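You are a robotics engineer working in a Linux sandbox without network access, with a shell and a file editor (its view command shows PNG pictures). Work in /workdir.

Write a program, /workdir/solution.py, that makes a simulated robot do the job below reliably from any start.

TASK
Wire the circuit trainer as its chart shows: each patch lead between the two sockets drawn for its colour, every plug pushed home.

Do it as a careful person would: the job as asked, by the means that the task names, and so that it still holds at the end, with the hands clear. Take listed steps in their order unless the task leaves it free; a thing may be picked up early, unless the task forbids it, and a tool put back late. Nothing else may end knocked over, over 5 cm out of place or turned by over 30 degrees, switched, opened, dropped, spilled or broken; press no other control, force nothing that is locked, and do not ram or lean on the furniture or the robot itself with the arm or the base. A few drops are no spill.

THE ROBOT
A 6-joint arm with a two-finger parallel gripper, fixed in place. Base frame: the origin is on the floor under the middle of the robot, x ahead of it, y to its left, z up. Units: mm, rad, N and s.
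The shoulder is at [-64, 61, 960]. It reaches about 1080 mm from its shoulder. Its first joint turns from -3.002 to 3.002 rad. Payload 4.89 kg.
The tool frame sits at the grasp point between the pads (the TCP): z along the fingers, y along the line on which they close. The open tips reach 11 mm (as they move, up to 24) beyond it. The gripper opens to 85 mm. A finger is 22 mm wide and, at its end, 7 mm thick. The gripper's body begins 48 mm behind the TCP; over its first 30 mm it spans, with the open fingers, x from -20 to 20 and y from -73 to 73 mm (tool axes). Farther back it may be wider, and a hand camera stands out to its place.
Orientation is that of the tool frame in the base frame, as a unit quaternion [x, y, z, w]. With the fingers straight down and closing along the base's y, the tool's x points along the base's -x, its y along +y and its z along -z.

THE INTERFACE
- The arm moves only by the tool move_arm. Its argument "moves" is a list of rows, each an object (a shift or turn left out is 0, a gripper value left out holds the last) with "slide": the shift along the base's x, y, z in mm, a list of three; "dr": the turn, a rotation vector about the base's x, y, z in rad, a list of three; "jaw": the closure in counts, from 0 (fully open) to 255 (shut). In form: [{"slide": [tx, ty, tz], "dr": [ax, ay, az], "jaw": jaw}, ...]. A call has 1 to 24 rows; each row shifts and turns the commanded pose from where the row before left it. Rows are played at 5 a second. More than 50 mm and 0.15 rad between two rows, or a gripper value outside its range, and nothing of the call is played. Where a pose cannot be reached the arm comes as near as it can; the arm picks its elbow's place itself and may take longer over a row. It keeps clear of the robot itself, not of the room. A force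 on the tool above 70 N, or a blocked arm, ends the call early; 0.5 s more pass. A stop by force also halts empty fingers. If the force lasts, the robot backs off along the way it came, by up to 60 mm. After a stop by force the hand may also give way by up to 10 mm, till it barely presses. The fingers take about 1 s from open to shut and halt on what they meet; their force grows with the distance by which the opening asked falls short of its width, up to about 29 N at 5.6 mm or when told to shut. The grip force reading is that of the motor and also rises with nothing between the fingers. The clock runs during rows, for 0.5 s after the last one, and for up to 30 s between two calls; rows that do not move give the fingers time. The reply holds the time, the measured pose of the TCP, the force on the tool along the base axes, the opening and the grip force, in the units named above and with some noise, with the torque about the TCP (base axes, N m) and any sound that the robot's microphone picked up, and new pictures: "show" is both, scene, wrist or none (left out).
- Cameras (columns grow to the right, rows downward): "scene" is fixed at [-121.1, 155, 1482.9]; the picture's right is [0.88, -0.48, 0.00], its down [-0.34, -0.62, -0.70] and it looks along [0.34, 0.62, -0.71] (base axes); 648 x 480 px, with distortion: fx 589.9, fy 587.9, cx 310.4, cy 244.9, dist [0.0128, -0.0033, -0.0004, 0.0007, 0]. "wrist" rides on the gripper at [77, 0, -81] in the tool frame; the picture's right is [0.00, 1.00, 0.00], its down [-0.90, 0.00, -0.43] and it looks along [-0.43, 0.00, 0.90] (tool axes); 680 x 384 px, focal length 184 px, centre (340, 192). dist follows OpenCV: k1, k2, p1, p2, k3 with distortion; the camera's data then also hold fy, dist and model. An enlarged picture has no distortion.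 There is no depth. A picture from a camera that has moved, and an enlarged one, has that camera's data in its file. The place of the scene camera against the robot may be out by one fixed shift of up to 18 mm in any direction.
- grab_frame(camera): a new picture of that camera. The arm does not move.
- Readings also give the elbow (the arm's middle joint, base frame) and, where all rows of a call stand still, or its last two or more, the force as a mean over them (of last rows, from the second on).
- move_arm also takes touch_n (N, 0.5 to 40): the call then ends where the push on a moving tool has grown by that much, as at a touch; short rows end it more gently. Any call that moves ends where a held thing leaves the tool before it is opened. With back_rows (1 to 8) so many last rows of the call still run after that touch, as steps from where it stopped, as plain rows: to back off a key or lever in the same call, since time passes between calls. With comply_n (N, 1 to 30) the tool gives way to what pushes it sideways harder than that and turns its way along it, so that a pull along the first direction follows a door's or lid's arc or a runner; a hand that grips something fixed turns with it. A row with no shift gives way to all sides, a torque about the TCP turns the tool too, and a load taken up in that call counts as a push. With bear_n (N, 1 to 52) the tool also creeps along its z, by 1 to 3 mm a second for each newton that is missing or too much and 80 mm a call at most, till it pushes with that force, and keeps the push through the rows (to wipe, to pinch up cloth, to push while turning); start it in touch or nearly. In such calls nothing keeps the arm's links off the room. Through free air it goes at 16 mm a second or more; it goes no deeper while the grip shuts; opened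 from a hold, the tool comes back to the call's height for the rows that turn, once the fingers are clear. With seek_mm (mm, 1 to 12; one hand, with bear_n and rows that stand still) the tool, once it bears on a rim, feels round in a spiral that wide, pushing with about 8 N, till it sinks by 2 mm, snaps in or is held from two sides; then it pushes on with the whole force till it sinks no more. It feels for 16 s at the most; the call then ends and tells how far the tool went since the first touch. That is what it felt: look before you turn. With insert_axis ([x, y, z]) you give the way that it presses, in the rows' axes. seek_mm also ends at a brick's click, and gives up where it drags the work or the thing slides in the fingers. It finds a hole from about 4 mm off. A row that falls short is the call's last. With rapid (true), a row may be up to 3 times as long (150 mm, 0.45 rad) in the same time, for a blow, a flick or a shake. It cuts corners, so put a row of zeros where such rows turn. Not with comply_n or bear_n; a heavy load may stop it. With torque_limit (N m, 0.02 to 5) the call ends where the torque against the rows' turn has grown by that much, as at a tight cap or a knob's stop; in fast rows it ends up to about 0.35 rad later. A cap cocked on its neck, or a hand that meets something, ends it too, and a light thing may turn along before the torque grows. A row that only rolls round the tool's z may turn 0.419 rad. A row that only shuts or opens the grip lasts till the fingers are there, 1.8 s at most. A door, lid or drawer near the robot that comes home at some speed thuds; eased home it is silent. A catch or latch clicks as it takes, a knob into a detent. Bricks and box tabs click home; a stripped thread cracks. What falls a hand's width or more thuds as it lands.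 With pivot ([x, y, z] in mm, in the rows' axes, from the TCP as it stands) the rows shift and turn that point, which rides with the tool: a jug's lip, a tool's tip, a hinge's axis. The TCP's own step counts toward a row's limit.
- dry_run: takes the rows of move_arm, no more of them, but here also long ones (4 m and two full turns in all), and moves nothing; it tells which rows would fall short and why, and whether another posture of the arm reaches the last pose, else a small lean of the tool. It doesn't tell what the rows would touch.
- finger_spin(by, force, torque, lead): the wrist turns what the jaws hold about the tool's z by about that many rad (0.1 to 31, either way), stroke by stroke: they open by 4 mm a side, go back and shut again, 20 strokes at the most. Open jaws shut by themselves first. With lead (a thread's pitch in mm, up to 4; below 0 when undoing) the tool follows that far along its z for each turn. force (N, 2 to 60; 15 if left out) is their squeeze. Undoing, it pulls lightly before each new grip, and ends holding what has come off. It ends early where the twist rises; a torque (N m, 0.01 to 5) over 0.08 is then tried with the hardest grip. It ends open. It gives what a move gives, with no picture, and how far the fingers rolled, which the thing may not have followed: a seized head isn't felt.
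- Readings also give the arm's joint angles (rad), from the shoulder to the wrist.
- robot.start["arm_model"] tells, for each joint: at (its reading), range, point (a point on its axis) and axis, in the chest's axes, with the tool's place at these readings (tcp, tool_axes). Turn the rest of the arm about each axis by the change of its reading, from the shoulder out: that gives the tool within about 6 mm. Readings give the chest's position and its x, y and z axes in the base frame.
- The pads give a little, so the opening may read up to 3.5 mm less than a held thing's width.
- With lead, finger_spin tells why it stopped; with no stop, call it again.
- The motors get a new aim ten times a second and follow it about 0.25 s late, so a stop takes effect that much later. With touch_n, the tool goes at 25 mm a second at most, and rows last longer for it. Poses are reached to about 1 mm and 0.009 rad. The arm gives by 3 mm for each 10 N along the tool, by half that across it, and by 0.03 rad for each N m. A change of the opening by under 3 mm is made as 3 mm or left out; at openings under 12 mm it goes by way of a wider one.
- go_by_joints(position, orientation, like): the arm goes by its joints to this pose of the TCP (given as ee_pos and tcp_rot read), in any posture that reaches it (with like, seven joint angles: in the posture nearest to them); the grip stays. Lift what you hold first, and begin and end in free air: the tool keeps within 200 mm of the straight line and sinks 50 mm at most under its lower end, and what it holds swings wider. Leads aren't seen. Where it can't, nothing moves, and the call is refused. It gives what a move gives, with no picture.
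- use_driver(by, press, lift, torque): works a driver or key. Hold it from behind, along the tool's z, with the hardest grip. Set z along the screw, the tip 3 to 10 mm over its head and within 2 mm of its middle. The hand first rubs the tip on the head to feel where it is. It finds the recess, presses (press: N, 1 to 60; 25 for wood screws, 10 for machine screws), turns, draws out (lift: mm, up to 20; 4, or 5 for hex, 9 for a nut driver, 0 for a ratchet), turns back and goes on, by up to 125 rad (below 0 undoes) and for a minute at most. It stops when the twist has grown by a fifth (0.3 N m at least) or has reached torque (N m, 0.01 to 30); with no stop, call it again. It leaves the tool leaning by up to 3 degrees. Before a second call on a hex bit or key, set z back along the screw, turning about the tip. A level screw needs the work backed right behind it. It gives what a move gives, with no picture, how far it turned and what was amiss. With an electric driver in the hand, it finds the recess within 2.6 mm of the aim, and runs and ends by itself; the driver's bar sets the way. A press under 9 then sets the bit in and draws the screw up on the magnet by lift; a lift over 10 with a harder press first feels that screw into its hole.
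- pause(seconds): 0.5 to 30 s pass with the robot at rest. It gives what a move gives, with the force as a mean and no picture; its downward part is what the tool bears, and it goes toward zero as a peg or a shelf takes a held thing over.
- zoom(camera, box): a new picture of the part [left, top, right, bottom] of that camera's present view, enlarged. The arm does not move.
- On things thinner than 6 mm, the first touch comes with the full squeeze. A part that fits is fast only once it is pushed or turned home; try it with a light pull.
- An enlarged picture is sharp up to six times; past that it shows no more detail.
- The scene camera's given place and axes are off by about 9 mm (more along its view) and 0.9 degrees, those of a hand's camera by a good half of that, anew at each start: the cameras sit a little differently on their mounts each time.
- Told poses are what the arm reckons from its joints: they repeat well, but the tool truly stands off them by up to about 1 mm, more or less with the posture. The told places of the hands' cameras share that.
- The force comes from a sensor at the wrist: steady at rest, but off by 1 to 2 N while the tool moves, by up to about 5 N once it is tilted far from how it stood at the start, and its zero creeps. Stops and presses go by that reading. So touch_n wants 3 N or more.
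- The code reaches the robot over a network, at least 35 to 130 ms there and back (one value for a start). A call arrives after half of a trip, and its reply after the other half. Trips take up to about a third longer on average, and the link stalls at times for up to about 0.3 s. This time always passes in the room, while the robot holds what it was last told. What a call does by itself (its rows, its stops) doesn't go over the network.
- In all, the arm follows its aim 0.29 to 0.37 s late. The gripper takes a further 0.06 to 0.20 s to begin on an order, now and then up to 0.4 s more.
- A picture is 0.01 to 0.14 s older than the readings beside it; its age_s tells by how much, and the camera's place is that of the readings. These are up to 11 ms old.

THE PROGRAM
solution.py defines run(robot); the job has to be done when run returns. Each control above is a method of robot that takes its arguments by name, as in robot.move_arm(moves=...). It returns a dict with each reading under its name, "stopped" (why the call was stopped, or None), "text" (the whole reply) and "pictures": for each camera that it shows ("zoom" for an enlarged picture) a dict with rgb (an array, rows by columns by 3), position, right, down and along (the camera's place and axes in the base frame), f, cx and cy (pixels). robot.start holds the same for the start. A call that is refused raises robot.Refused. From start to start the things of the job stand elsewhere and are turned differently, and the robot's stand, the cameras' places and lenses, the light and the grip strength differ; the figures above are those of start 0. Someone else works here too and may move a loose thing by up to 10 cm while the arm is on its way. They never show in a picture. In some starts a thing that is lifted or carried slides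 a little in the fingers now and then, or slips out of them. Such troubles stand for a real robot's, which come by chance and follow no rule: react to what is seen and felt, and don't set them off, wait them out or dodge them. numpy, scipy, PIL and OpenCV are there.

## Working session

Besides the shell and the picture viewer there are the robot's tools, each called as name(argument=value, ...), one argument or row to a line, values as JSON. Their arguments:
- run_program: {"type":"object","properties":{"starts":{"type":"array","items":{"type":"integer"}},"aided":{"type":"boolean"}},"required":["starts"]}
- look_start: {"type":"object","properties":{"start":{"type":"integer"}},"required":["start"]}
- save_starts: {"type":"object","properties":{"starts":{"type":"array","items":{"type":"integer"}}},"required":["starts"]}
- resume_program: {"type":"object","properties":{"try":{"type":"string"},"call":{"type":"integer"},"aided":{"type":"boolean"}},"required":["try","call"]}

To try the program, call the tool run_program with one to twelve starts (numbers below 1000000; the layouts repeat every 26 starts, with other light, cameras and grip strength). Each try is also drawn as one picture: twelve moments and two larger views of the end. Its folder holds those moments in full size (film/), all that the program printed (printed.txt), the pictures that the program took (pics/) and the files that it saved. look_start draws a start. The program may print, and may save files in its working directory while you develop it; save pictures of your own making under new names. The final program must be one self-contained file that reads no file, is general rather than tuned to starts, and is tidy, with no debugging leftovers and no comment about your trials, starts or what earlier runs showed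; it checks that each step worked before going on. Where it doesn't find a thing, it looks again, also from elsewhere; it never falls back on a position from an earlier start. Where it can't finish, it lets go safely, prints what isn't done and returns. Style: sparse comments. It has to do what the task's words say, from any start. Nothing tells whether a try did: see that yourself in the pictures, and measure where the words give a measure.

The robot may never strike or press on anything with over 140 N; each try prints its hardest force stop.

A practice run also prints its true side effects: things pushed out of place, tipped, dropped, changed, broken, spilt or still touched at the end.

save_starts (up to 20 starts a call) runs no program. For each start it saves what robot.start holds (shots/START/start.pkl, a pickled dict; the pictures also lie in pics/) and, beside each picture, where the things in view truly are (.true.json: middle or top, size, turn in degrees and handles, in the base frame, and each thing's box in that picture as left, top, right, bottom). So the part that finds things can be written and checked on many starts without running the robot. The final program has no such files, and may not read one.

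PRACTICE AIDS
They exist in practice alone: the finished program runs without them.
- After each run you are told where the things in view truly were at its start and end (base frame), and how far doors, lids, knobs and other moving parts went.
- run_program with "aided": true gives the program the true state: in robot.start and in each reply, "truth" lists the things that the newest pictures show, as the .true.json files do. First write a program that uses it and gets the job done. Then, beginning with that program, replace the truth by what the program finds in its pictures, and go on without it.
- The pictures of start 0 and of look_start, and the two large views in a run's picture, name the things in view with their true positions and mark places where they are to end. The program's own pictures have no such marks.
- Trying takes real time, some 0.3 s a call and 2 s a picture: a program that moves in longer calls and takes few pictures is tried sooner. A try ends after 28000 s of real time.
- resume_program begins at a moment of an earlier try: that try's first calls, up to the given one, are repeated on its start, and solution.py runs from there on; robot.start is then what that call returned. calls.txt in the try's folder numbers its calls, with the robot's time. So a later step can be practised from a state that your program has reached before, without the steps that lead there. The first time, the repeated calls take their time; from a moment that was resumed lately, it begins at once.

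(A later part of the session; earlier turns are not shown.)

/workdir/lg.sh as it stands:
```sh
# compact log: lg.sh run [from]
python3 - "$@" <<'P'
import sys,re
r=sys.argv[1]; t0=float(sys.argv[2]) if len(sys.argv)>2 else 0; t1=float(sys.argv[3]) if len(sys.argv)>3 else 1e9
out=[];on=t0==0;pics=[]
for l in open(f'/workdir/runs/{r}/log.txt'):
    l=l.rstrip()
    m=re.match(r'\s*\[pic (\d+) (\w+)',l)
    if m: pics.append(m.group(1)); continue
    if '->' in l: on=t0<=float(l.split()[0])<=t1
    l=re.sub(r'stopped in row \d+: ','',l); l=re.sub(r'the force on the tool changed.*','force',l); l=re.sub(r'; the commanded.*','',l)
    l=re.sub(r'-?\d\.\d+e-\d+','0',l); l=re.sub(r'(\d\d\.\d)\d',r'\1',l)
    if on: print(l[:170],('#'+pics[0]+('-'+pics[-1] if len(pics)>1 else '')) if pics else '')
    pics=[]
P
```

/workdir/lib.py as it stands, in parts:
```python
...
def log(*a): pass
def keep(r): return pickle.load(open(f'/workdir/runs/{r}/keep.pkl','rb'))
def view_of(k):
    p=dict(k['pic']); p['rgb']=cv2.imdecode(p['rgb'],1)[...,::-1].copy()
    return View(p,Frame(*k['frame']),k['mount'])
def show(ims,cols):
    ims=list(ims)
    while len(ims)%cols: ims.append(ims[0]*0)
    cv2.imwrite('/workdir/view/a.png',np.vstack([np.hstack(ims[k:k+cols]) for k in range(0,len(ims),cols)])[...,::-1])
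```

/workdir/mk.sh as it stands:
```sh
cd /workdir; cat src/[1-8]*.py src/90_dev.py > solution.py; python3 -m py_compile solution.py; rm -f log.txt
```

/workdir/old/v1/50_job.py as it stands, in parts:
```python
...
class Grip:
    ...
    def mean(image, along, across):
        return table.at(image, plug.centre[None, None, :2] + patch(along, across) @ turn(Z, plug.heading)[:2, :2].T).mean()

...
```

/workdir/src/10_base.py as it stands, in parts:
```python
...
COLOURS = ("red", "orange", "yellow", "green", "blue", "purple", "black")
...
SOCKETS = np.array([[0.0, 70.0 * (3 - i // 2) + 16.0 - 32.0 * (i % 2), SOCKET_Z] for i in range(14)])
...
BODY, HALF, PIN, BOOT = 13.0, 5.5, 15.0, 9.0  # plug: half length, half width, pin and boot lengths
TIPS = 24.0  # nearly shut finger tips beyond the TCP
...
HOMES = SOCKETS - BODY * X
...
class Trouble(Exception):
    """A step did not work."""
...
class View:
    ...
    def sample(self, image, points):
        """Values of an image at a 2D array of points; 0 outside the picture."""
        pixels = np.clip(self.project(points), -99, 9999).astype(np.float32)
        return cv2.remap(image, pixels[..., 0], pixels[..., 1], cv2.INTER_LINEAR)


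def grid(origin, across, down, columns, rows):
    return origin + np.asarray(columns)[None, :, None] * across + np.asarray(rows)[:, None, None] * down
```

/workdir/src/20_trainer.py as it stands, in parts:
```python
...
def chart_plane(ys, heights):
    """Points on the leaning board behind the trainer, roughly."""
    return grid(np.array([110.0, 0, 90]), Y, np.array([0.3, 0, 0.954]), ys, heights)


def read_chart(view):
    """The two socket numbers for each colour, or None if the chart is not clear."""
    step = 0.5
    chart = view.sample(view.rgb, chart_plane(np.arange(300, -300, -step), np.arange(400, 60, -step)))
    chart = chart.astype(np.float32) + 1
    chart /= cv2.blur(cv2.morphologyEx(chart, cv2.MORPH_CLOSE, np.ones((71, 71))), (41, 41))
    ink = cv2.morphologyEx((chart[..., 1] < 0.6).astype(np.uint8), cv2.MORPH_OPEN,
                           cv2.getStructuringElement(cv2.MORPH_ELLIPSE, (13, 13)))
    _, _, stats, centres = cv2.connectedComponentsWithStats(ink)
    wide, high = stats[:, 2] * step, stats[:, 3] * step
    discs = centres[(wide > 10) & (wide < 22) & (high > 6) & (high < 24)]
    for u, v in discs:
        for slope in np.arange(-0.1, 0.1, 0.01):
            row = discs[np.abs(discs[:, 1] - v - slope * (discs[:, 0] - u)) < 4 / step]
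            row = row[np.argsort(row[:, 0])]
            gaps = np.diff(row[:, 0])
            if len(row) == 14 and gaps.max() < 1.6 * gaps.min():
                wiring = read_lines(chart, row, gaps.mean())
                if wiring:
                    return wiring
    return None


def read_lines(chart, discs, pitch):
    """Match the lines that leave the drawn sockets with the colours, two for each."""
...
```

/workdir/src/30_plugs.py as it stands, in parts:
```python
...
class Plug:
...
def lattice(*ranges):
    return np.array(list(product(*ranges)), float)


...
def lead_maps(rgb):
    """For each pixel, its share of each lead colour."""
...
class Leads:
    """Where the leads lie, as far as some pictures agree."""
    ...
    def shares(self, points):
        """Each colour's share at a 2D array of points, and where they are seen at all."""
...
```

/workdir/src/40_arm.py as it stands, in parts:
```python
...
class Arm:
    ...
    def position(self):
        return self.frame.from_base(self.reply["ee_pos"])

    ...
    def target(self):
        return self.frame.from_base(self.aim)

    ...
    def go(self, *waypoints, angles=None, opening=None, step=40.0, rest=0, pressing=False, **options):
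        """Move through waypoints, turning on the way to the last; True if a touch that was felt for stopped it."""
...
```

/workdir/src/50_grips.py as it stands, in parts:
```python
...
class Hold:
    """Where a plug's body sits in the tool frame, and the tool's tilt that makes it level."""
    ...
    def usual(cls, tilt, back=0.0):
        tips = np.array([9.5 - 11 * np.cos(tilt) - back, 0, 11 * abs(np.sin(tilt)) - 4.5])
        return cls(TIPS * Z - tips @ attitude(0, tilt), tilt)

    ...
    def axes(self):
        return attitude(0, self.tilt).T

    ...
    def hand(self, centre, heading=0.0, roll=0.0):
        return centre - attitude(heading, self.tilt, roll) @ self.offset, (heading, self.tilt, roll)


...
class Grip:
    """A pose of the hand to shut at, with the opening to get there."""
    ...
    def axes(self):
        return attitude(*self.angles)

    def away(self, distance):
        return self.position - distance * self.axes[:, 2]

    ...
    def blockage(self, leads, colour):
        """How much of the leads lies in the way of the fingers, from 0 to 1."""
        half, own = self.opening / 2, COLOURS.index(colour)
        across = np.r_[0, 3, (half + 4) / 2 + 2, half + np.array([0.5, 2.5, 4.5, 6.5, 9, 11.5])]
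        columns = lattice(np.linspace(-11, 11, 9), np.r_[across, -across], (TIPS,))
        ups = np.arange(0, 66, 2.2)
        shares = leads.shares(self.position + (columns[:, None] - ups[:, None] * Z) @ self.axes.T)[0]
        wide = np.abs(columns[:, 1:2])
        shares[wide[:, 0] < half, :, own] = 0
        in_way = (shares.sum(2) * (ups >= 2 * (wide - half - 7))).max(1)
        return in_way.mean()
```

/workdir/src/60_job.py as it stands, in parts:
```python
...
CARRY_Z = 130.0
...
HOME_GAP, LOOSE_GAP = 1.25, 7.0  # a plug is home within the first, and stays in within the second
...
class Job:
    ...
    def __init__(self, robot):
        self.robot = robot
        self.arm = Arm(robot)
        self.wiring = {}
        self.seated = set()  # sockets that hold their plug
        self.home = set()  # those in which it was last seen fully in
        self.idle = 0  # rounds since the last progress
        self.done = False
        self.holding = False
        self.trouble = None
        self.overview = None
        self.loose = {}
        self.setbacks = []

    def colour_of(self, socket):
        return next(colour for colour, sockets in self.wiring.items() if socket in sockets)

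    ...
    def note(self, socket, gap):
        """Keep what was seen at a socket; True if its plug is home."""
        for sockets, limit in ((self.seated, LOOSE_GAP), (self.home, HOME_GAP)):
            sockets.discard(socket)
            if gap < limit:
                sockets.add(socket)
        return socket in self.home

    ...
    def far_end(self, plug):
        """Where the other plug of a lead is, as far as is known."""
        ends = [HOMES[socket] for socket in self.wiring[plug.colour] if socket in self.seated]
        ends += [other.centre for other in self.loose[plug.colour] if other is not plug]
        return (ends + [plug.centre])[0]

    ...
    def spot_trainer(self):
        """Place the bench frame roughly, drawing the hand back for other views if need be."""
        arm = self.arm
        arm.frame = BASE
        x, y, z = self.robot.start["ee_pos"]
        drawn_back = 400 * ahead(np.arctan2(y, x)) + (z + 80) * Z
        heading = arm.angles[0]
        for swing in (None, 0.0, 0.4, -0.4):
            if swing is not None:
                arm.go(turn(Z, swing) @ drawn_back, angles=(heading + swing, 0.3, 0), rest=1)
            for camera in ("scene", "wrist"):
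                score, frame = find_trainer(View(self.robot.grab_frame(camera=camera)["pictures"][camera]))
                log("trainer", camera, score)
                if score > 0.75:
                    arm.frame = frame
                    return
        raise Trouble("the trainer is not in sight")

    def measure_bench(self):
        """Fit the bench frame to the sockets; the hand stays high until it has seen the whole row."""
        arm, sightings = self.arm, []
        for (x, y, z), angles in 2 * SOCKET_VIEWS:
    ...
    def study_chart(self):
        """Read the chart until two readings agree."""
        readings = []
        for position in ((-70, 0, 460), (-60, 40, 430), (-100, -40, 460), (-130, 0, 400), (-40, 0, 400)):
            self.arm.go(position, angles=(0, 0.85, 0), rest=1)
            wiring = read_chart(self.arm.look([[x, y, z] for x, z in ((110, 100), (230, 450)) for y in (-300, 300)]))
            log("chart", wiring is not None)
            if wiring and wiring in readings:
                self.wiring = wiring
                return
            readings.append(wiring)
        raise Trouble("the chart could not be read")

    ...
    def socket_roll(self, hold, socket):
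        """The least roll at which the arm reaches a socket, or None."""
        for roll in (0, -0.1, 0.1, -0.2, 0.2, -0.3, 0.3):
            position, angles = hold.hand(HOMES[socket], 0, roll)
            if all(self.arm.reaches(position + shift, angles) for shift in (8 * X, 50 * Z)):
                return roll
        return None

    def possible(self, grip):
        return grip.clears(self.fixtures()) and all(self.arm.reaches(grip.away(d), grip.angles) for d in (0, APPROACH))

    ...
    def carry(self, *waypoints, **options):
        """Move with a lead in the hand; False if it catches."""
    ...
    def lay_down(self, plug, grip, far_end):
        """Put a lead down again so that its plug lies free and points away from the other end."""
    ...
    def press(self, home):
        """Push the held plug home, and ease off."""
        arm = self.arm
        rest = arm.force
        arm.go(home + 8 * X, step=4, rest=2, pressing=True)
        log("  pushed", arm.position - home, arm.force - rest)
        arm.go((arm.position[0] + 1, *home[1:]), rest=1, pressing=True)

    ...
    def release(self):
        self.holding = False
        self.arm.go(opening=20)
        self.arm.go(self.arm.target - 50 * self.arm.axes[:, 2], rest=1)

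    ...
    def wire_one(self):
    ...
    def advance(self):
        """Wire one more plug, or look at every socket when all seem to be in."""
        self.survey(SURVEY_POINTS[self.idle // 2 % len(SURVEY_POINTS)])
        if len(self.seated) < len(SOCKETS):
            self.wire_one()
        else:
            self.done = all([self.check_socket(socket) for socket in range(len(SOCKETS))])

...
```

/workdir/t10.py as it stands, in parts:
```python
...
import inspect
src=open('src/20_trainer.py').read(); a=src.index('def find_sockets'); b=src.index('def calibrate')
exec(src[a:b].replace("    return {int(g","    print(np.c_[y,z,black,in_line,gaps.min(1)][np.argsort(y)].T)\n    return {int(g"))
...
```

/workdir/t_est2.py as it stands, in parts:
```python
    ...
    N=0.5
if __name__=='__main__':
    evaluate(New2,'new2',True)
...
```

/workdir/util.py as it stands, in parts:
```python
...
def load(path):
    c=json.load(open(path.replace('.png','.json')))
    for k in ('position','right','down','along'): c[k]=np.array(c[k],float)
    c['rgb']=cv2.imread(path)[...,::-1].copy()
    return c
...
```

```bash
cd /workdir && sh lg.sh 021_start51 | head -40; echo; sh lg.sh 021_start38 | grep -n -E "\->|!|TROUBLE|check|blocked" | head -120
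```

```text
trainer scene 0.96 
sockets 14 #0
bench [603.7 562.6 735.0] 1.59 [-0. -0. 0. 0. 0. 0.] 0.01 
sockets 14 #1
bench [612.0 559.1 737.5] 1.58 [-6.37 -1.94 -4.75 -0.01 -0. 0. ] 0.02 
sockets 14 #2
bench [610.5 560.3 738.5] 1.57 [-1.07 -0.78 -4.4 -0.01 -0.02 0.01] 0.02 
sockets 14 #3
bench [610.2 560.2 741.4] 1.57 [-0.65 1.42 -6. -0.01 -0.02 0.01] 0.02 
sockets 10 #4
bench [610.2 560.2 740.5] 1.57 [-0.67 0.86 -5.63 -0.01 -0.02 0.01] 0.03 
sockets 14 #5
bench [610.3 560.1 739.9] 1.57 [-0.69 0.26 -5.35 -0.01 -0.02 0.01] 0.04 
chart False #6
chart False #7
chart False #8
chart False #9
chart False #10
 TROUBLE the chart could not be read 
trainer scene 0.96 
sockets 14 #11
bench [603.9 562.7 735.1] 1.59 [ 0. -0. 0. 0. 0. 0.] 0.01 
sockets 14 #12
bench [612.3 559.5 737.2] 1.58 [-6.62 -1.82 -4.16 -0. -0. 0. ] 0.03 
sockets 14 #13
bench [611.0 560.7 737.4] 1.57 [-1.45 -1.12 -3.39 -0. -0.02 0.01] 0.03 
sockets 14 #14
bench [610.5 560.5 741.5] 1.57 [-0.78 2.09 -5.81 -0.01 -0.02 0.01] 0.03 
sockets 10 #15
bench [610.3 560.5 739.6] 1.57 [-0.81 0.3 -4.69 -0.01 -0.02 0.01] 0.05 
sockets 14 #16
bench [610.2 560.5 739.7] 1.57 [-0.79 0.41 -4.74 -0.01 -0.02 0.01] 0.04 
chart False #17
chart False #18
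chart False #19
chart False #20
chart False #21
 TROUBLE the chart could not be read 
trainer scene 0.96 
sockets 14 #22

23:31.8 orange -> 8 [-74. 48. 5.5] -0.08 0.89 
41:97.0 orange -> 5 [-180. 66. 5.5] 1.39 0.87 
57:144.7 black -> 1 [-146. 162. 5.5] 0.08 0.89 
74:209.0 black -> 3 [-184. 78. 5.5] -1.48 0.71 
89:256.5 red -> 0 [ -74. -166. 5.5] 0 0.99 
105:322.1 red -> 4 [-180. 126. 5.5] -1.74 0.97 
119:371.6 green -> 10 [-50. 282. 5.5] -0.08 0.99 
134:438.6 green -> 13 [-206. 4. 5.5] 1.65 0.91 
147:493.6 purple -> 7 [-48. -76. 5.5] -0.08 0.99 
161:558.5 purple -> 2 [-176. 96. 5.5] 1.30 0.99 
173:606.8 blue -> 6 [-176. -246. 5.5] -0.34 0.99 
186:670.4 blue -> 11 [-190. -92. 5.5] -1.74 0.97 
197:721.7 yellow -> 12 [-110. -28. 5.5] 0.08 0.90 
198: plug [-111. -28.5 5.5] 0.08 0.0 0.74 grip [-63.3 -6.74 19. ] [0.19 0. 0. ] 15 2.21 0.00 cable! #142-144
201: laying down! 
204:759.0 yellow -> 12 [-248. -56. 5.5] -1.39 0.99 
216:824.2 yellow -> 9 [-148. 18. 5.5] 0.87 0.53 
225: seated 2.25 ! #167
226: check 9 2.0 #168
228: check 9 2.5 #169
230: check 9 2.75 #170
232: check 9 2.5 #171
234: check 0 -0.25 #172-174
235: check 1 -0.5 #175
236: check 2 -0.0 #176
237: check 3 -0.0 #177
238: check 4 -0.0 #178
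239: check 5 -0.5 #179
240: check 6 -0.5 #180
241: check 7 -0.25 #181
242: check 8 -0.5 #182
243: check 9 2.25 #183
245: check 9 2.75 #184
247: check 9 2.5 #185
249: check 9 2.25 #186
251: check 10 -0.25 #187
252: check 11 -0.5 #188
253: check 12 -0.25 #189
254: check 13 -0.75 #190
255: check 0 -0.5 #191-193
256: check 1 -0.25 #194
257: check 2 -0.25 #195
258: check 3 -0.25 #196
259: check 4 -0.5 #197
260: check 5 -0.5 #198
261: check 6 -0.25 #199
262: check 7 -0.25 #200
263: check 8 -0.25 #201
264: check 9 2.0 #202
266: check 9 2.25 #203
268: check 9 2.25 #204
270: check 9 2.0 #205
272: check 10 -0.25 #206
273: check 11 -0.25 #207
274: check 12 -0.5 #208
275: check 13 -0.25 #209
276: check 0 -0.0 #210-212
277: check 1 -0.25 #213
278: check 2 -0.5 #214
279: check 3 -0.25 #215
280: check 4 -0.25 #216
281: check 5 -0.75 #217
282: check 6 -0.25 #218
283: check 7 -0.25 #219
284: check 8 -0.5 #220
285: check 9 2.0 #221
287: check 9 2.25 #222
289: check 9 2.25 #223
291: check 9 2.5 #224
293: check 10 -0.5 #225
294: check 11 -0.25 #226
295: check 12 -0.5 #227
296: check 13 -0.25 #228
297: check 0 -0.0 #229-231
298: check 1 -0.0 #232
299: check 2 -0.25 #233
300: check 3 -0.25 #234
301: check 4 -0.25 #235
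302: check 5 -0.75 #236
303: check 6 -0.0 #237
304: check 7 -0.25 #238
305: check 8 -0.5 #239
306: check 9 2.0 #240
308: check 9 2.5 #241
310: check 9 2.5 #242
312: check 9 2.0 #243
314: check 10 -0.25 #244
315: check 11 -0.25 #245
316: check 12 -0.5 #246
317: check 13 -0.5 #247
318: check 0 -0.25 #248-250
319: check 1 -0.25 #251
320: check 2 -0.25 #252
321: check 3 -0.0 #253
322: check 4 -0.25 #254
323: check 5 -0.25 #255
324: check 6 -0.0 #256
325: check 7 -0.0 #257
326: check 8 -0.0 #258
327: check 9 2.25 #259
329: check 9 2.0 #260
331: check 9 2.25 #261
333: check 9 2.25 #262
335: check 10 -0.25 #263
336: check 11 -0.25 #264
337: check 12 -0.5 #265
338: check 13 -0.75 #266
339: check 0 -0.25 #267-269
340: check 1 -0.25 #270
341: check 2 -0.25 #271
342: check 3 -0.0 #272
343: check 4 -0.25 #273
344: check 5 -0.25 #274
345: check 6 -0.25 #275
346: check 7 -0.0 #276
347: check 8 -0.25 #277
348: check 9 2.0 #278
350: check 9 2.5 #279
352: check 9 2.5 #280
354: check 9 2.25 #281
```

```bash
cd /workdir && cat kv.py lib.py; cat resume_head.py
```

```text
import pickle,sys,cv2,numpy as np
# usage: kv.py cols scale run:idx,idx ...
cols=int(sys.argv[1]); sc=float(sys.argv[2]); ims=[]
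for a in sys.argv[3:]:
    r,ix=a.split(':'); K=pickle.load(open(f'runs/{r}/keep.pkl','rb'))
    for i in ix.split(','):
        k=K[int(i)]; im=cv2.imdecode(k['pic']['rgb'],1); im=cv2.resize(im,None,fx=sc,fy=sc,interpolation=cv2.INTER_AREA)
        cv2.putText(im,f"{r.split('start')[1]}:{i} {k['who']}",(4,14),0,0.5,(255,255,255),1); ims.append(im)
while len(ims)%cols: ims.append(ims[0]*0)
cv2.imwrite('view/a.png',np.vstack([np.hstack(ims[k:k+cols]) for k in range(0,len(ims),cols)]))
import pickle,glob,json,re,time,sys
exec(''.join(open(f).read() for f in sorted(glob.glob('/workdir/src/[1-8]*.py'))))
np.set_printoptions(precision=2,suppress=True,linewidth=200)
def log(*a): pass
def keep(r): return pickle.load(open(f'/workdir/runs/{r}/keep.pkl','rb'))
def view_of(k):
    p=dict(k['pic']); p['rgb']=cv2.imdecode(p['rgb'],1)[...,::-1].copy()
    return View(p,Frame(*k['frame']),k['mount'])
def show(ims,cols):
    ims=list(ims)
    while len(ims)%cols: ims.append(ims[0]*0)
    cv2.imwrite('/workdir/view/a.png',np.vstack([np.hstack(ims[k:k+cols]) for k in range(0,len(ims),cols)])[...,::-1])

def resumed(robot, run, call, seated=None):
    """DEV: a Job in the state of an earlier try."""
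    K = pickle.load(open(f"/workdir/runs/{run}/keep.pkl", "rb"))
    n = int(run.split("start")[1])
    t = float([l for l in open(f"/workdir/runs/{run}/calls.txt") if l.split()[0] == str(call)][0].split()[1])
    k = [k for k in K if k["t"] <= t + 0.05][-1]
    first = pickle.load(open(f"/workdir/shots/{n}/start.pkl", "rb"))
    class R(_Spy):
        start = first
    job = Job(R(robot))
    arm = job.arm
    arm.reply = robot.start if "ee_pos" in robot.start else robot.pause(seconds=0.5)
    arm.frame, arm.mount = Frame(*k["frame"]), k["mount"]
    arm.aim, arm.angles = np.array(arm.reply["ee_pos"]), arm.measured_angles()
    job.wiring = dict(red=[0, 4], orange=[5, 8], yellow=[9, 12], green=[10, 13], blue=[6, 11], purple=[2, 7], black=[1, 3])
    job.seated = set(k["seated"]); job.home = set(k["seated"])
    return job
```

```bash
cd /workdir && sh lg.sh 021_start38 | sed -n 197,233p; python3 kv.py 2 1.0 021_start38:164,166,167,171 021_start51:6,9
```

```text
721.7 yellow -> 12 [-110. -28. 5.5] 0.08 0.90 
 plug [-111. -28.5 5.5] 0.08 0.0 0.74 grip [-63.3 -6.74 19. ] [0.19 0. 0. ] 15 2.21 0.00 cable! #142-144
 there 0.93 #145
 gripped 2.9 28.8 [0.01 0.11 0.44] [-0.11 -0.4 0.2 ] 
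 laying down! 
 lay down at -222.0 -47.1 -1.12 from [-217.2 -47.1 130. ] [-110. -28. 5.5] 
 yellow 0.5 False [1.0, 4.7] #146-147
759.0 yellow -> 12 [-248. -56. 5.5] -1.39 0.99 
 plug [-248. -54.2 7. ] -1.42 0.02 0.79 grip [-0.74 4.93 21.1] [-1.42 0.15 0. ] 23 0.07 0.00 #148-150
 there 0.99 #151
 gripped 10.8 29.1 [-0.01 0.47 0.43] [-0.87 -0.11 -0.08] 
 land at (-201.7, -21.2) 
 in hand [ 1.41 -0.3 -0.3 ] 2.86 1.31 #152
 in hand [ 0.35 -0.22 0.76] 3.43 1.32 #153-154
 entered [-10.1 -0.07 0.73] [-5.3 0.08 0.5 ] 
 pushed [ 0.06 -0.15 1.03] [-15.4 5.95 2.95] 
 held gap -0.25 #155
 seated -0.0 #156
 yellow None False [-4.7] #157-158
824.2 yellow -> 9 [-148. 18. 5.5] 0.87 0.53 
 plug [-148.5 17.7 5.5 ] 0.83 0.0 0.54 grip [-3.33 -3.68 20.8] [0.84 0.15 0. ] 23 0.89 0.05 #159-161
 there 0.99 #162
 gripped 11.2 28.4 [0.01 0.74 0.36] [ 0.64 -0.17 -0.17] 
 in hand [0.01 0. 1.1 ] 0 1.20 #163
 in hand [ 0.93 -0.3 0.43] -0.57 1.17 #164-165
 entered [-9.9 0.29 -0.54] [-5.3 2.2 1.7] 
 pushed [-1.2 0.21 -0.14] [-19.8 3.56 1.22] 
 held gap 1.5 #166
 seated 2.25 ! #167
 check 9 2.0 #168
 pushed [-1.16 -0.13 -0.47] [-26.8 4.48 1.4 ] 
 check 9 2.5 #169
 pushed [-2.48 -0.06 0.52] [-27.5 5.82 1.31] 
 check 9 2.75 #170
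 pushed [-2. -0.2 0.91] [-24.3 4.94 2.29] 
 check 9 2.5 #171
 pushed [-2.61 -0.26 -0.22] [-25.5 6.87 1.59] 
```

View /workdir/view/a.png

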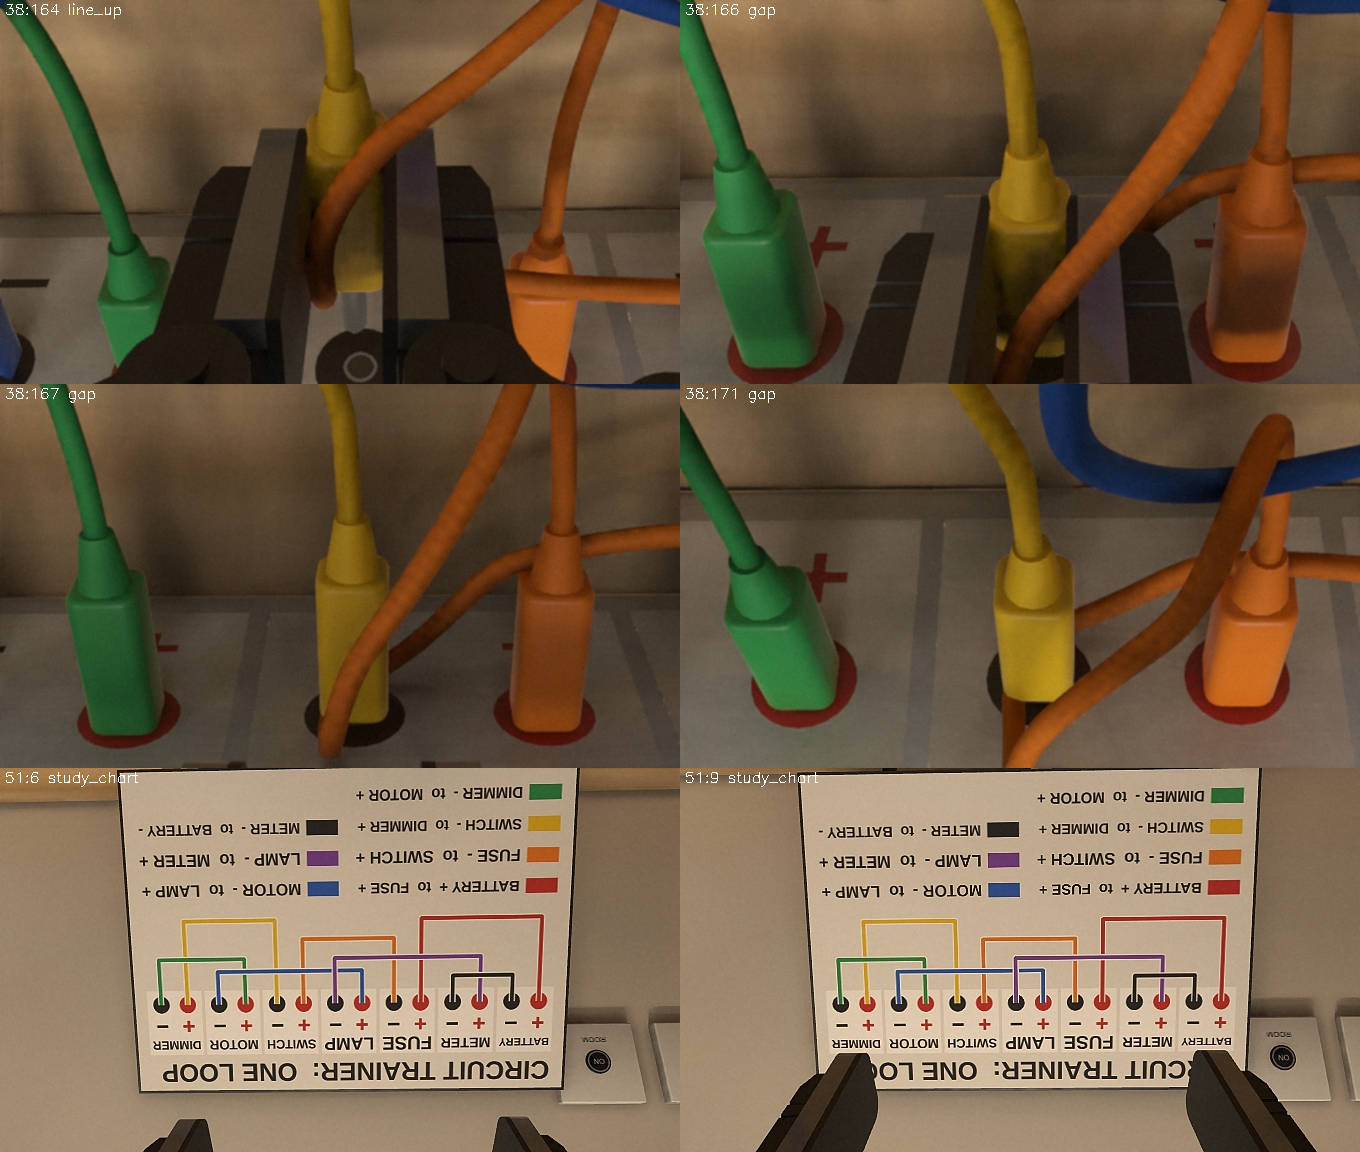

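```bash
cd /workdir && python3 kv.py 2 1.0 021_start38:157,158,161,162,163,165
```

```text
(no output)
```

View /workdir/view/a.png

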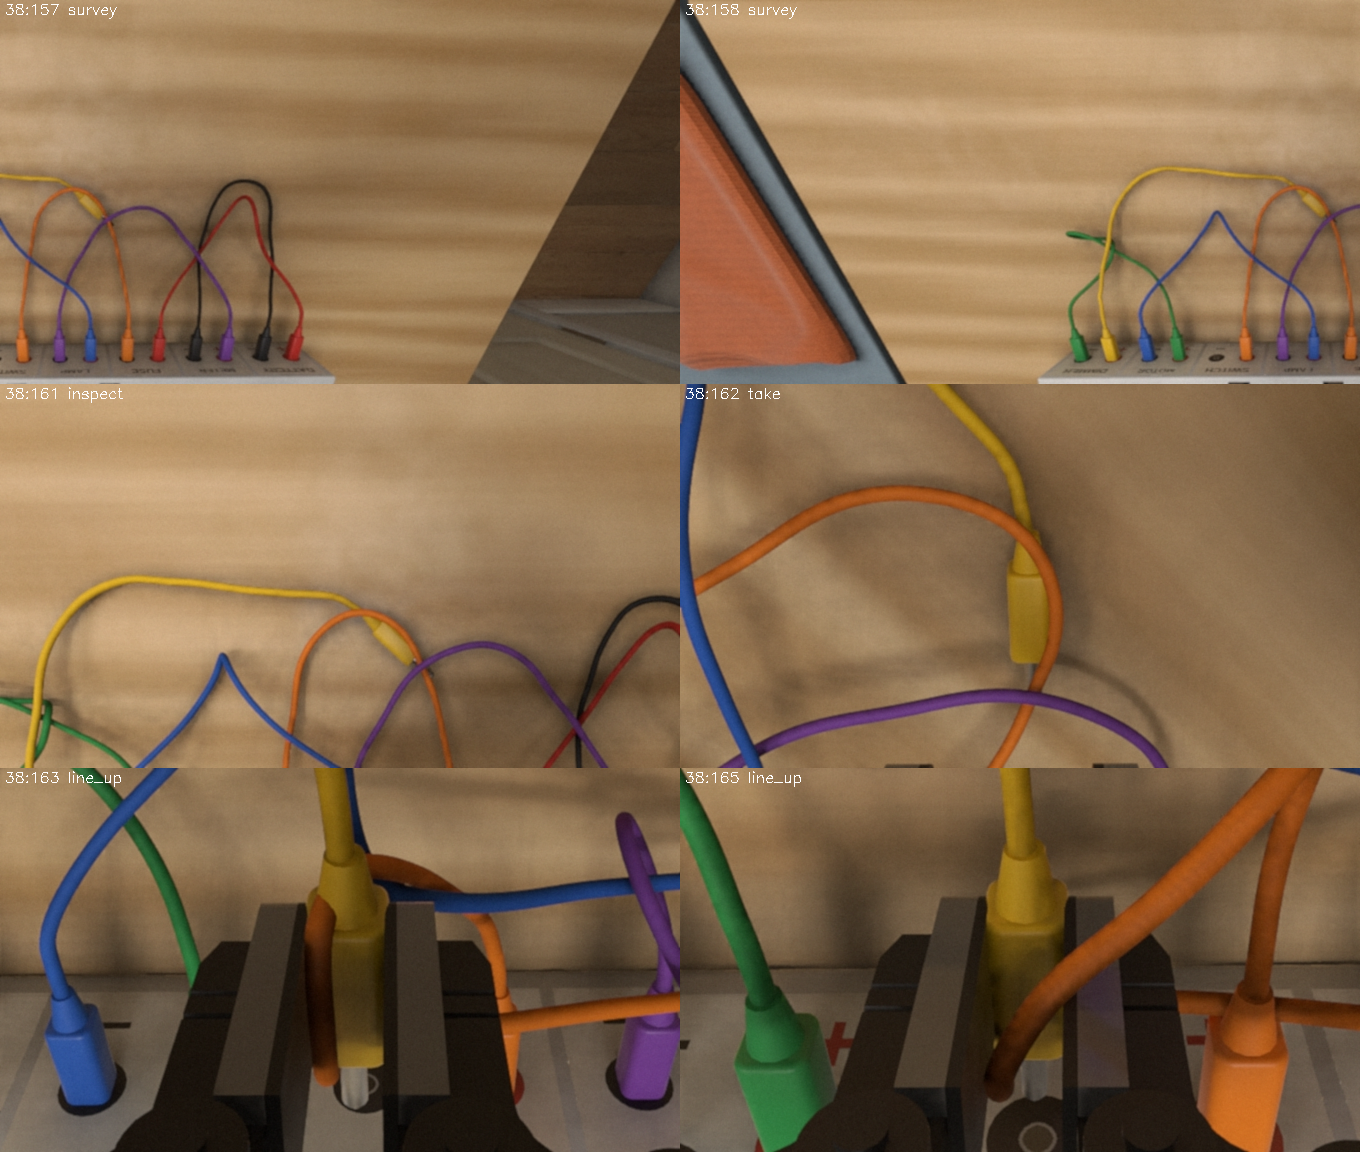

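```bash
cd /workdir && cat > t11.py <<'P'
from lib import *
from multiprocessing import Pool
import os
def one(r):
    K=keep(r); out=[]
    for i,k in enumerate(K):
        if k['who']=='take' and i>=3 and all(K[j]['who']=='inspect' for j in (i-1,i-2,i-3)):
            leads=Leads([view_of(K[j]) for j in (i-3,i-2,i-1)],k['seated'])
            g={a:b for a,b in k['grip'].items() if a!='block'}; g=Grip(**g); colour=k['colour']
            half=g.opening/2
            cols=lattice(np.linspace(-14,14,15),np.linspace(-half,half,9),(TIPS,))
            ups=np.arange(0,66,2.2)
            sh=leads.shares(g.position+(cols[:,None]-ups[:,None]*Z)@g.axes.T)[0]
            sh=np.delete(sh,COLOURS.index(colour),2).sum(2).max(1).reshape(15,9)
            out.append(('pick',r,i,colour,bool(g.tail),round(float(g.blockage(leads,colour)),3),round(float(sh.max(1).mean()),2),round(float(sh.max()),2)))
        if k['who']=='line_up':
            v=view_of(k); h=Hold(**k['hold']); c=k['position']+k['axes']@h.offset; ax=k['axes']@h.axes
            m=lead_maps(v.rgb); own=COLOURS.index(k['colour'])
            pts=c+grid(HALF*Z,X,Y,np.linspace(-9,9,10),np.linspace(-4,4,9))@ax.T
            s=np.dstack([v.sample(m[...,j].copy(),pts) for j in range(7)])
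            f=np.delete(s,own,2).mean((0,1))
            out.append(('hand',r,i,k['colour'],round(float(s[...,own].mean()),2),round(float(f.max()),2),[c for c in COLOURS if c!=k['colour']][f.argmax()]))
    return out
if __name__=='__main__':
    rs=[r for r in sorted(os.listdir('runs')) if r[:3] in('017','020','021') and os.path.exists(f'runs/{r}/keep.pkl')]
    with Pool(os.cpu_count()) as p: R=sum(p.map(one,rs),[])
    pickle.dump(R,open('/tmp/t11.pkl','wb'))
    P=[x for x in R if x[0]=='pick']; H=[x for x in R if x[0]=='hand']
    print(len(P),len(H))
    for x in sorted(P,key=lambda x:-x[6])[:22]: print(x)
    for x in sorted(H,key=lambda x:-x[5])[:25]: print(x)
P
nproc; time python3 t11.py
```

```text
2
326 808
('pick', '017_start49', 154, 'yellow', False, 0.062, 1.0, 1.0)
('pick', '021_start38', 162, 'yellow', False, 0.056, 1.0, 1.0)
('pick', '021_start37', 118, 'blue', False, 0.01, 0.89, 0.98)
('pick', '020_start47', 90, 'blue', False, 0.005, 0.82, 0.99)
('pick', '017_start36', 79, 'blue', False, 0.023, 0.8, 0.96)
('pick', '020_start47', 112, 'green', False, 0.054, 0.8, 1.0)
('pick', '017_start28', 131, 'blue', False, 0.018, 0.77, 0.94)
('pick', '020_start50', 141, 'blue', False, 0.003, 0.76, 0.96)
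('pick', '021_start40', 144, 'purple', False, 0.011, 0.75, 1.0)
('pick', '017_start49', 160, 'yellow', False, 0.045, 0.74, 1.0)
('pick', '017_start36', 90, 'blue', False, 0.003, 0.73, 0.94)
('pick', '020_start33', 112, 'blue', False, 0.008, 0.73, 0.94)
('pick', '017_start33', 112, 'blue', False, 0.01, 0.69, 0.96)
('pick', '017_start33', 134, 'green', False, 0.015, 0.68, 1.0)
('pick', '021_start38', 123, 'blue', False, 0.018, 0.67, 0.94)
('pick', '020_start44', 147, 'blue', False, 0.011, 0.65, 0.98)
('pick', '020_start49', 118, 'blue', False, 0.008, 0.65, 0.9)
('pick', '017_start28', 142, 'blue', False, 0.017, 0.62, 0.91)
('pick', '021_start55', 165, 'blue', False, 0.009, 0.62, 0.98)
('pick', '017_start49', 204, 'blue', False, 0.0, 0.61, 0.96)
('pick', '020_start39', 70, 'blue', False, 0.01, 0.61, 0.99)
('pick', '020_start49', 101, 'blue', False, 0.0, 0.61, 0.93)
('hand', '021_start38', 165, 'yellow', 0.52, 0.48, 'orange')
('hand', '021_start38', 164, 'yellow', 0.4, 0.44, 'orange')
('hand', '021_start38', 163, 'yellow', 0.46, 0.42, 'orange')
('hand', '021_start37', 14, 'yellow', 0.52, 0.31, 'orange')
('hand', '021_start40', 14, 'yellow', 0.66, 0.22, 'orange')
('hand', '021_start40', 25, 'yellow', 0.61, 0.22, 'orange')
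('hand', '021_start45', 14, 'yellow', 0.6, 0.22, 'orange')
('hand', '021_start55', 100, 'yellow', 0.71, 0.22, 'orange')
('hand', '020_start50', 76, 'yellow', 0.62, 0.21, 'orange')
('hand', '017_start28', 66, 'yellow', 0.52, 0.2, 'orange')
('hand', '017_start39', 146, 'yellow', 0.66, 0.2, 'orange')
('hand', '020_start50', 58, 'yellow', 0.56, 0.19, 'orange')
('hand', '021_start42', 158, 'yellow', 0.74, 0.19, 'orange')
('hand', '020_start33', 169, 'yellow', 0.69, 0.18, 'orange')
('hand', '020_start39', 166, 'yellow', 0.65, 0.18, 'orange')
('hand', '021_start38', 152, 'yellow', 0.6, 0.18, 'orange')
('hand', '021_start45', 31, 'yellow', 0.55, 0.16, 'orange')
('hand', '017_start36', 158, 'yellow', 0.74, 0.15, 'orange')
('hand', '020_start44', 104, 'yellow', 0.8, 0.15, 'orange')
('hand', '020_start47', 25, 'yellow', 0.7, 0.15, 'orange')
('hand', '021_start32', 69, 'yellow', 0.64, 0.15, 'orange')
('hand', '021_start37', 15, 'yellow', 0.61, 0.15, 'orange')
('hand', '017_start36', 169, 'yellow', 0.7, 0.14, 'orange')
('hand', '020_start47', 14, 'yellow', 0.75, 0.14, 'orange')
('hand', '017_start49', 190, 'yellow', 0.47, 0.13, 'orange')
real	2m17.287s
user	4m18.915s
sys	0m1.644s
```

```bash
cd /workdir && cat > t12.py <<'P'
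from lib import *
from multiprocessing import Pool
import os
R=pickle.load(open('/tmp/t11.pkl','rb'))
P=sorted([x for x in R if x[0]=='pick'],key=lambda x:-x[6])[:70]
def one(x):
    K=keep(x[1]); i=x[2]; k=K[i]
    leads=Leads([view_of(K[j]) for j in (i-3,i-2,i-1)],k['seated'])
    g={a:b for a,b in k['grip'].items() if a!='block'}; g=Grip(**g); colour=k['colour']
    half=g.opening/2
    cols=lattice(np.linspace(-14,14,15),np.linspace(-half,half,9),(TIPS,))
    ups=np.arange(0,66,2.2)
    pts=g.position+(cols[:,None]-ups[:,None]*Z)@g.axes.T
    sh=np.delete(leads.shares(pts)[0],COLOURS.index(colour),2).sum(2)
    return x[1:]+tuple(round(float((sh*(pts[...,2]>g.spot[2]+d)).max(1).reshape(15,9).max(1).mean()),2) for d in (4,7,10))
if __name__=='__main__':
    with Pool(2) as p: Q=p.map(one,P)
    for x in sorted(Q,key=lambda x:-x[-2])[:16]: print(x)
P
time python3 t12.py
```

```text
('017_start49', 154, 'yellow', False, 0.062, 1.0, 1.0, 1.0, 1.0, 1.0)
('021_start38', 162, 'yellow', False, 0.056, 1.0, 1.0, 1.0, 1.0, 0.92)
('017_start49', 160, 'yellow', False, 0.045, 0.74, 1.0, 0.74, 0.74, 0.74)
('017_start49', 101, 'yellow', True, 0.11, 0.5, 1.0, 0.43, 0.42, 0.37)
('021_start42', 107, 'purple', False, 0.007, 0.45, 0.82, 0.36, 0.36, 0.36)
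('020_start49', 112, 'blue', True, 0.025, 0.48, 0.88, 0.34, 0.34, 0.34)
('020_start49', 129, 'purple', True, 0.212, 0.37, 1.0, 0.33, 0.31, 0.29)
('020_start49', 68, 'red', False, 0.034, 0.31, 1.0, 0.31, 0.31, 0.31)
('021_start38', 90, 'green', False, 0.087, 0.35, 1.0, 0.29, 0.28, 0.28)
('021_start55', 154, 'blue', False, 0.012, 0.59, 0.91, 0.26, 0.26, 0.26)
('017_start36', 79, 'blue', False, 0.023, 0.8, 0.96, 0.27, 0.24, 0.24)
('021_start42', 46, 'red', False, 0.08, 0.43, 1.0, 0.25, 0.19, 0.14)
('017_start39', 35, 'purple', False, 0.009, 0.35, 0.88, 0.17, 0.17, 0.17)
('017_start28', 131, 'blue', False, 0.018, 0.77, 0.94, 0.17, 0.14, 0.11)
('020_start39', 59, 'blue', False, 0.006, 0.47, 0.91, 0.16, 0.14, 0.14)
('020_start39', 35, 'purple', False, 0.009, 0.29, 0.89, 0.12, 0.12, 0.12)
real	0m17.584s
user	0m31.803s
sys	0m2.015s
```

```bash
cd /workdir && python3 - <<'P'
def edit(p,*pairs):
    s=open(p).read()
    for a,b in pairs:
        assert s.count(a)==1,(a,s.count(a))
        s=s.replace(a,b)
    open(p,'w').write(s)
edit('src/50_grips.py',
('''        """How much of the leads lies in the way of the fingers, from 0 to 1."""''','''        """How much of the leads lies in the way of the fingers or would be caught between them, from 0 to about 1."""'''),
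('''        return in_way.mean()
''','''        between = shares.sum(2)[:, ups > 2 * HALF].max(1) * (wide[:, 0] < half)
        return in_way.mean() + 0.25 * between.reshape(9, -1).max(1).mean()
'''))
edit('src/20_trainer.py',
('''            row = row[np.argsort(row[:, 0])]
            gaps = np.diff(row[:, 0])
            if len(row) == 14 and gaps.max() < 1.6 * gaps.min():
                wiring = read_lines(chart, row, gaps.mean())
                if wiring:
                    return wiring
''','''            row = row[np.argsort(row[:, 0])]
            for first in range(len(row) - 13):
                gaps = np.diff(row[first:first + 14, 0])
                if gaps.max() < 1.6 * gaps.min():
                    wiring = read_lines(chart, row[first:first + 14], gaps.mean())
                    if wiring:
                        return wiring
'''))
edit('src/60_job.py',
('''        self.setbacks = []
''','''        self.setbacks = []
        self.redone = []  # sockets whose plug was pulled out again
'''),
('''self.loose[plug.colour] if other is not plug]''','''self.loose.get(plug.colour, ()) if other is not plug]'''),
('''    def possible(self, grip):''','''    def socket_grips(self, socket):
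        """Grips on a plug that is home in a socket, the most upright first."""
        holds = [Hold.usual(tilt) for tilt in (0.15, 0.3, 0.45, 0.6)]
        rolls = [self.socket_roll(hold, socket) for hold in holds]
        grips = [Grip(*hold.hand(HOMES[socket], 0, roll), 20, abs(roll), HOMES[socket])
                 for hold, roll in zip(holds, rolls) if roll is not None]
        if not grips:
            raise Trouble("a socket is out of reach")
        return sorted(grips, key=lambda grip: grip.cost)

    def possible(self, grip):'''),
('''        arm = self.arm
        holds = [(Hold.usual(tilt), self.socket_roll(Hold.usual(tilt), socket)) for tilt in (0.15, 0.3, 0.45, 0.6)]
        holds = sorted((option for option in holds if option[1] is not None), key=lambda option: abs(option[1]))
        gap = np.inf
        for hold, roll in (3 * holds)[:4]:
            home = Grip(*hold.hand(HOMES[socket], 0, roll), 20)
            arm.go(home.away(50), angles=home.angles, opening=home.opening, rest=1)
            gap = self.gap(socket)
            log("  check", socket, gap)
            if gap < HOME_GAP:
                break
            if gap < PIN - 3:
                arm.go(home.position - gap * X, touch_n=6, step=10)
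                if abs(arm.position[2] - home.position[2]) < 3:
                    arm.go(opening=0, rest=1, pressing=True)
                    self.press(home.position)
                self.release()
        return self.note(socket, gap)
''','''        for presses, grip in enumerate((4 * self.socket_grips(socket))[:4]):
            gap = self.gap_from(grip, socket)
            log("  check", socket, gap)
            if gap < HOME_GAP:
                break
            if gap < PIN - 3 and presses < 3:
                if self.grip_in_socket(grip, gap):
                    self.press(grip.position)
                self.release()
        return self.note(socket, gap)

    def gap_from(self, grip, socket):
        self.arm.go(grip.away(50), angles=grip.angles, opening=grip.opening, rest=1)
        return self.gap(socket)

    def grip_in_socket(self, grip, gap):
        """Shut the fingers on a plug that stands out of its socket; False if they do not get there."""
        arm = self.arm
        arm.go(grip.position - gap * X, touch_n=6, step=10)
        if abs(arm.position[2] - grip.position[2]) > 3:
            return False
        arm.go(opening=0, rest=1, pressing=True)
        return arm.width > 7

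    def unplug(self, socket):
        """Pull out a plug that will not go home, and lay it down to be taken anew."""
        arm, grip = self.arm, self.socket_grips(socket)[0]
        self.redone.append(socket)
        gap = self.gap_from(grip, socket)
        log(arm.reply["time_s"], "unplug! ->", socket, gap)
        if self.note(socket, gap) or gap > PIN - 3:
            return
        if not self.grip_in_socket(grip, gap):
            self.release()
            return
        self.holding = True
        self.note(socket, np.inf)
        arm.go(grip.position - (PIN + 30) * X, step=5, rest=1)
        self.carry((-90, arm.target[1], CARRY_Z))
        plug = Plug(self.colour_of(socket), HOMES[socket], 0.0)
        self.lay_down(plug, grip, self.far_end(plug))
'''),
('''        if len(self.seated) < len(SOCKETS):
            self.wire_one()
''','''        stuck = [socket for socket in self.seated - self.home if self.redone.count(socket) < 2]
        if stuck:
            self.unplug(stuck[0])
        elif len(self.seated) < len(SOCKETS):
            self.wire_one()
'''))
P
sh mk.sh; python3 - <<'P'
from lib import *
for r in ('021_start51','021_start38','020_start49'):
    for i,k in enumerate(keep(r)[:12]):
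        if k['who']=='study_chart': print(r,i,read_chart(view_of(k)))
P
grep -n -E "^ *(5[89][0-9]|6[0-2][0-9]) " runs/021_start38/calls.txt | awk '$2>815 && $2<905' | cut -c1-110
```

```text
021_start51 6 None
021_start51 7 None
021_start51 8 None
021_start51 9 None
021_start51 10 None
021_start38 6 {'red': [0, 4], 'orange': [5, 8], 'yellow': [9, 12], 'green': [10, 13], 'blue': [6, 11], 'purple': [2, 7], 'black': [1, 3]}
021_start38 7 {'red': [0, 4], 'orange': [5, 8], 'yellow': [9, 12], 'green': [10, 13], 'blue': [6, 11], 'purple': [2, 7], 'black': [1, 3]}
020_start49 6 {'red': [0, 4], 'orange': [5, 8], 'yellow': [9, 12], 'green': [10, 13], 'blue': [6, 11], 'purple': [2, 7], 'black': [1, 3]}
020_start49 7 {'red': [0, 4], 'orange': [5, 8], 'yellow': [9, 12], 'green': [10, 13], 'blue': [6, 11], 'purple': [2, 7], 'black': [1, 3]}
```

save_starts(
  starts=[38,51],
)

```text
shots/38: start.pkl, pics/000_scene.true.json, pics/000_wrist.true.json
shots/51: start.pkl, pics/000_scene.true.json, pics/000_wrist.true.json
```

```bash
cd /workdir && cat > t13.py <<'P'
from lib import *
view=view_of(keep('021_start51')[6])
step = 0.5
chart = view.sample(view.rgb, chart_plane(np.arange(300, -300, -step), np.arange(400, 60, -step)))
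raw=chart.copy()
chart = chart.astype(np.float32) + 1
chart /= cv2.blur(cv2.morphologyEx(chart, cv2.MORPH_CLOSE, np.ones((71, 71))), (41, 41))
ink = cv2.morphologyEx((chart[..., 1] < 0.6).astype(np.uint8), cv2.MORPH_OPEN, cv2.getStructuringElement(cv2.MORPH_ELLIPSE, (13, 13)))
_, _, stats, centres = cv2.connectedComponentsWithStats(ink)
wide, high = stats[:, 2] * step, stats[:, 3] * step
for c,w,h in zip(centres,wide,high): print(c.round(),w,h,end=' | ')
show([raw,np.dstack([ink*255]*3)],1)
P
python3 t13.py; head -5 runs/021_start38/calls.txt
```

```text
[603. 349.] 600.0 340.0 | [597.  35.] 600.0 27.5 | [907.  90.] 37.5 27.5 | [283.  94.] 37.5 22.5 | [118. 220.] 22.0 21.0 | [  6. 298.] 8.0 8.5 | [132. 301.] 58.0 16.0 | [286. 329.] 14.5 9.5 | [461. 329.] 14.5 10.0 | [625. 329.] 15.0 10.0 | [800. 329.] 15.0 9.5 | [965. 329.] 15.5 10.5 | [234. 329.] 14.5 9.0 | [347. 329.] 14.5 9.0 | [399. 329.] 14.5 9.0 | [513. 329.] 14.5 9.0 | [573. 329.] 14.5 9.0 | [688. 329.] 14.5 9.0 | [739. 328.] 14.5 8.5 | [852. 329.] 14.5 9.0 | [914. 329.] 14.5 8.5 | [229. 555.] 30.5 14.0 | [646. 556.] 30.0 14.0 | [647. 613.] 30.5 14.5 | [227. 613.] 29.5 14.0 | [648. 669.] 31.0 11.0 | 1 0.1 s grab_frame
2 5.2 s move_arm
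3 5.3 s grab_frame
4 7.4 s move_arm
5 7.5 s grab_frame
```

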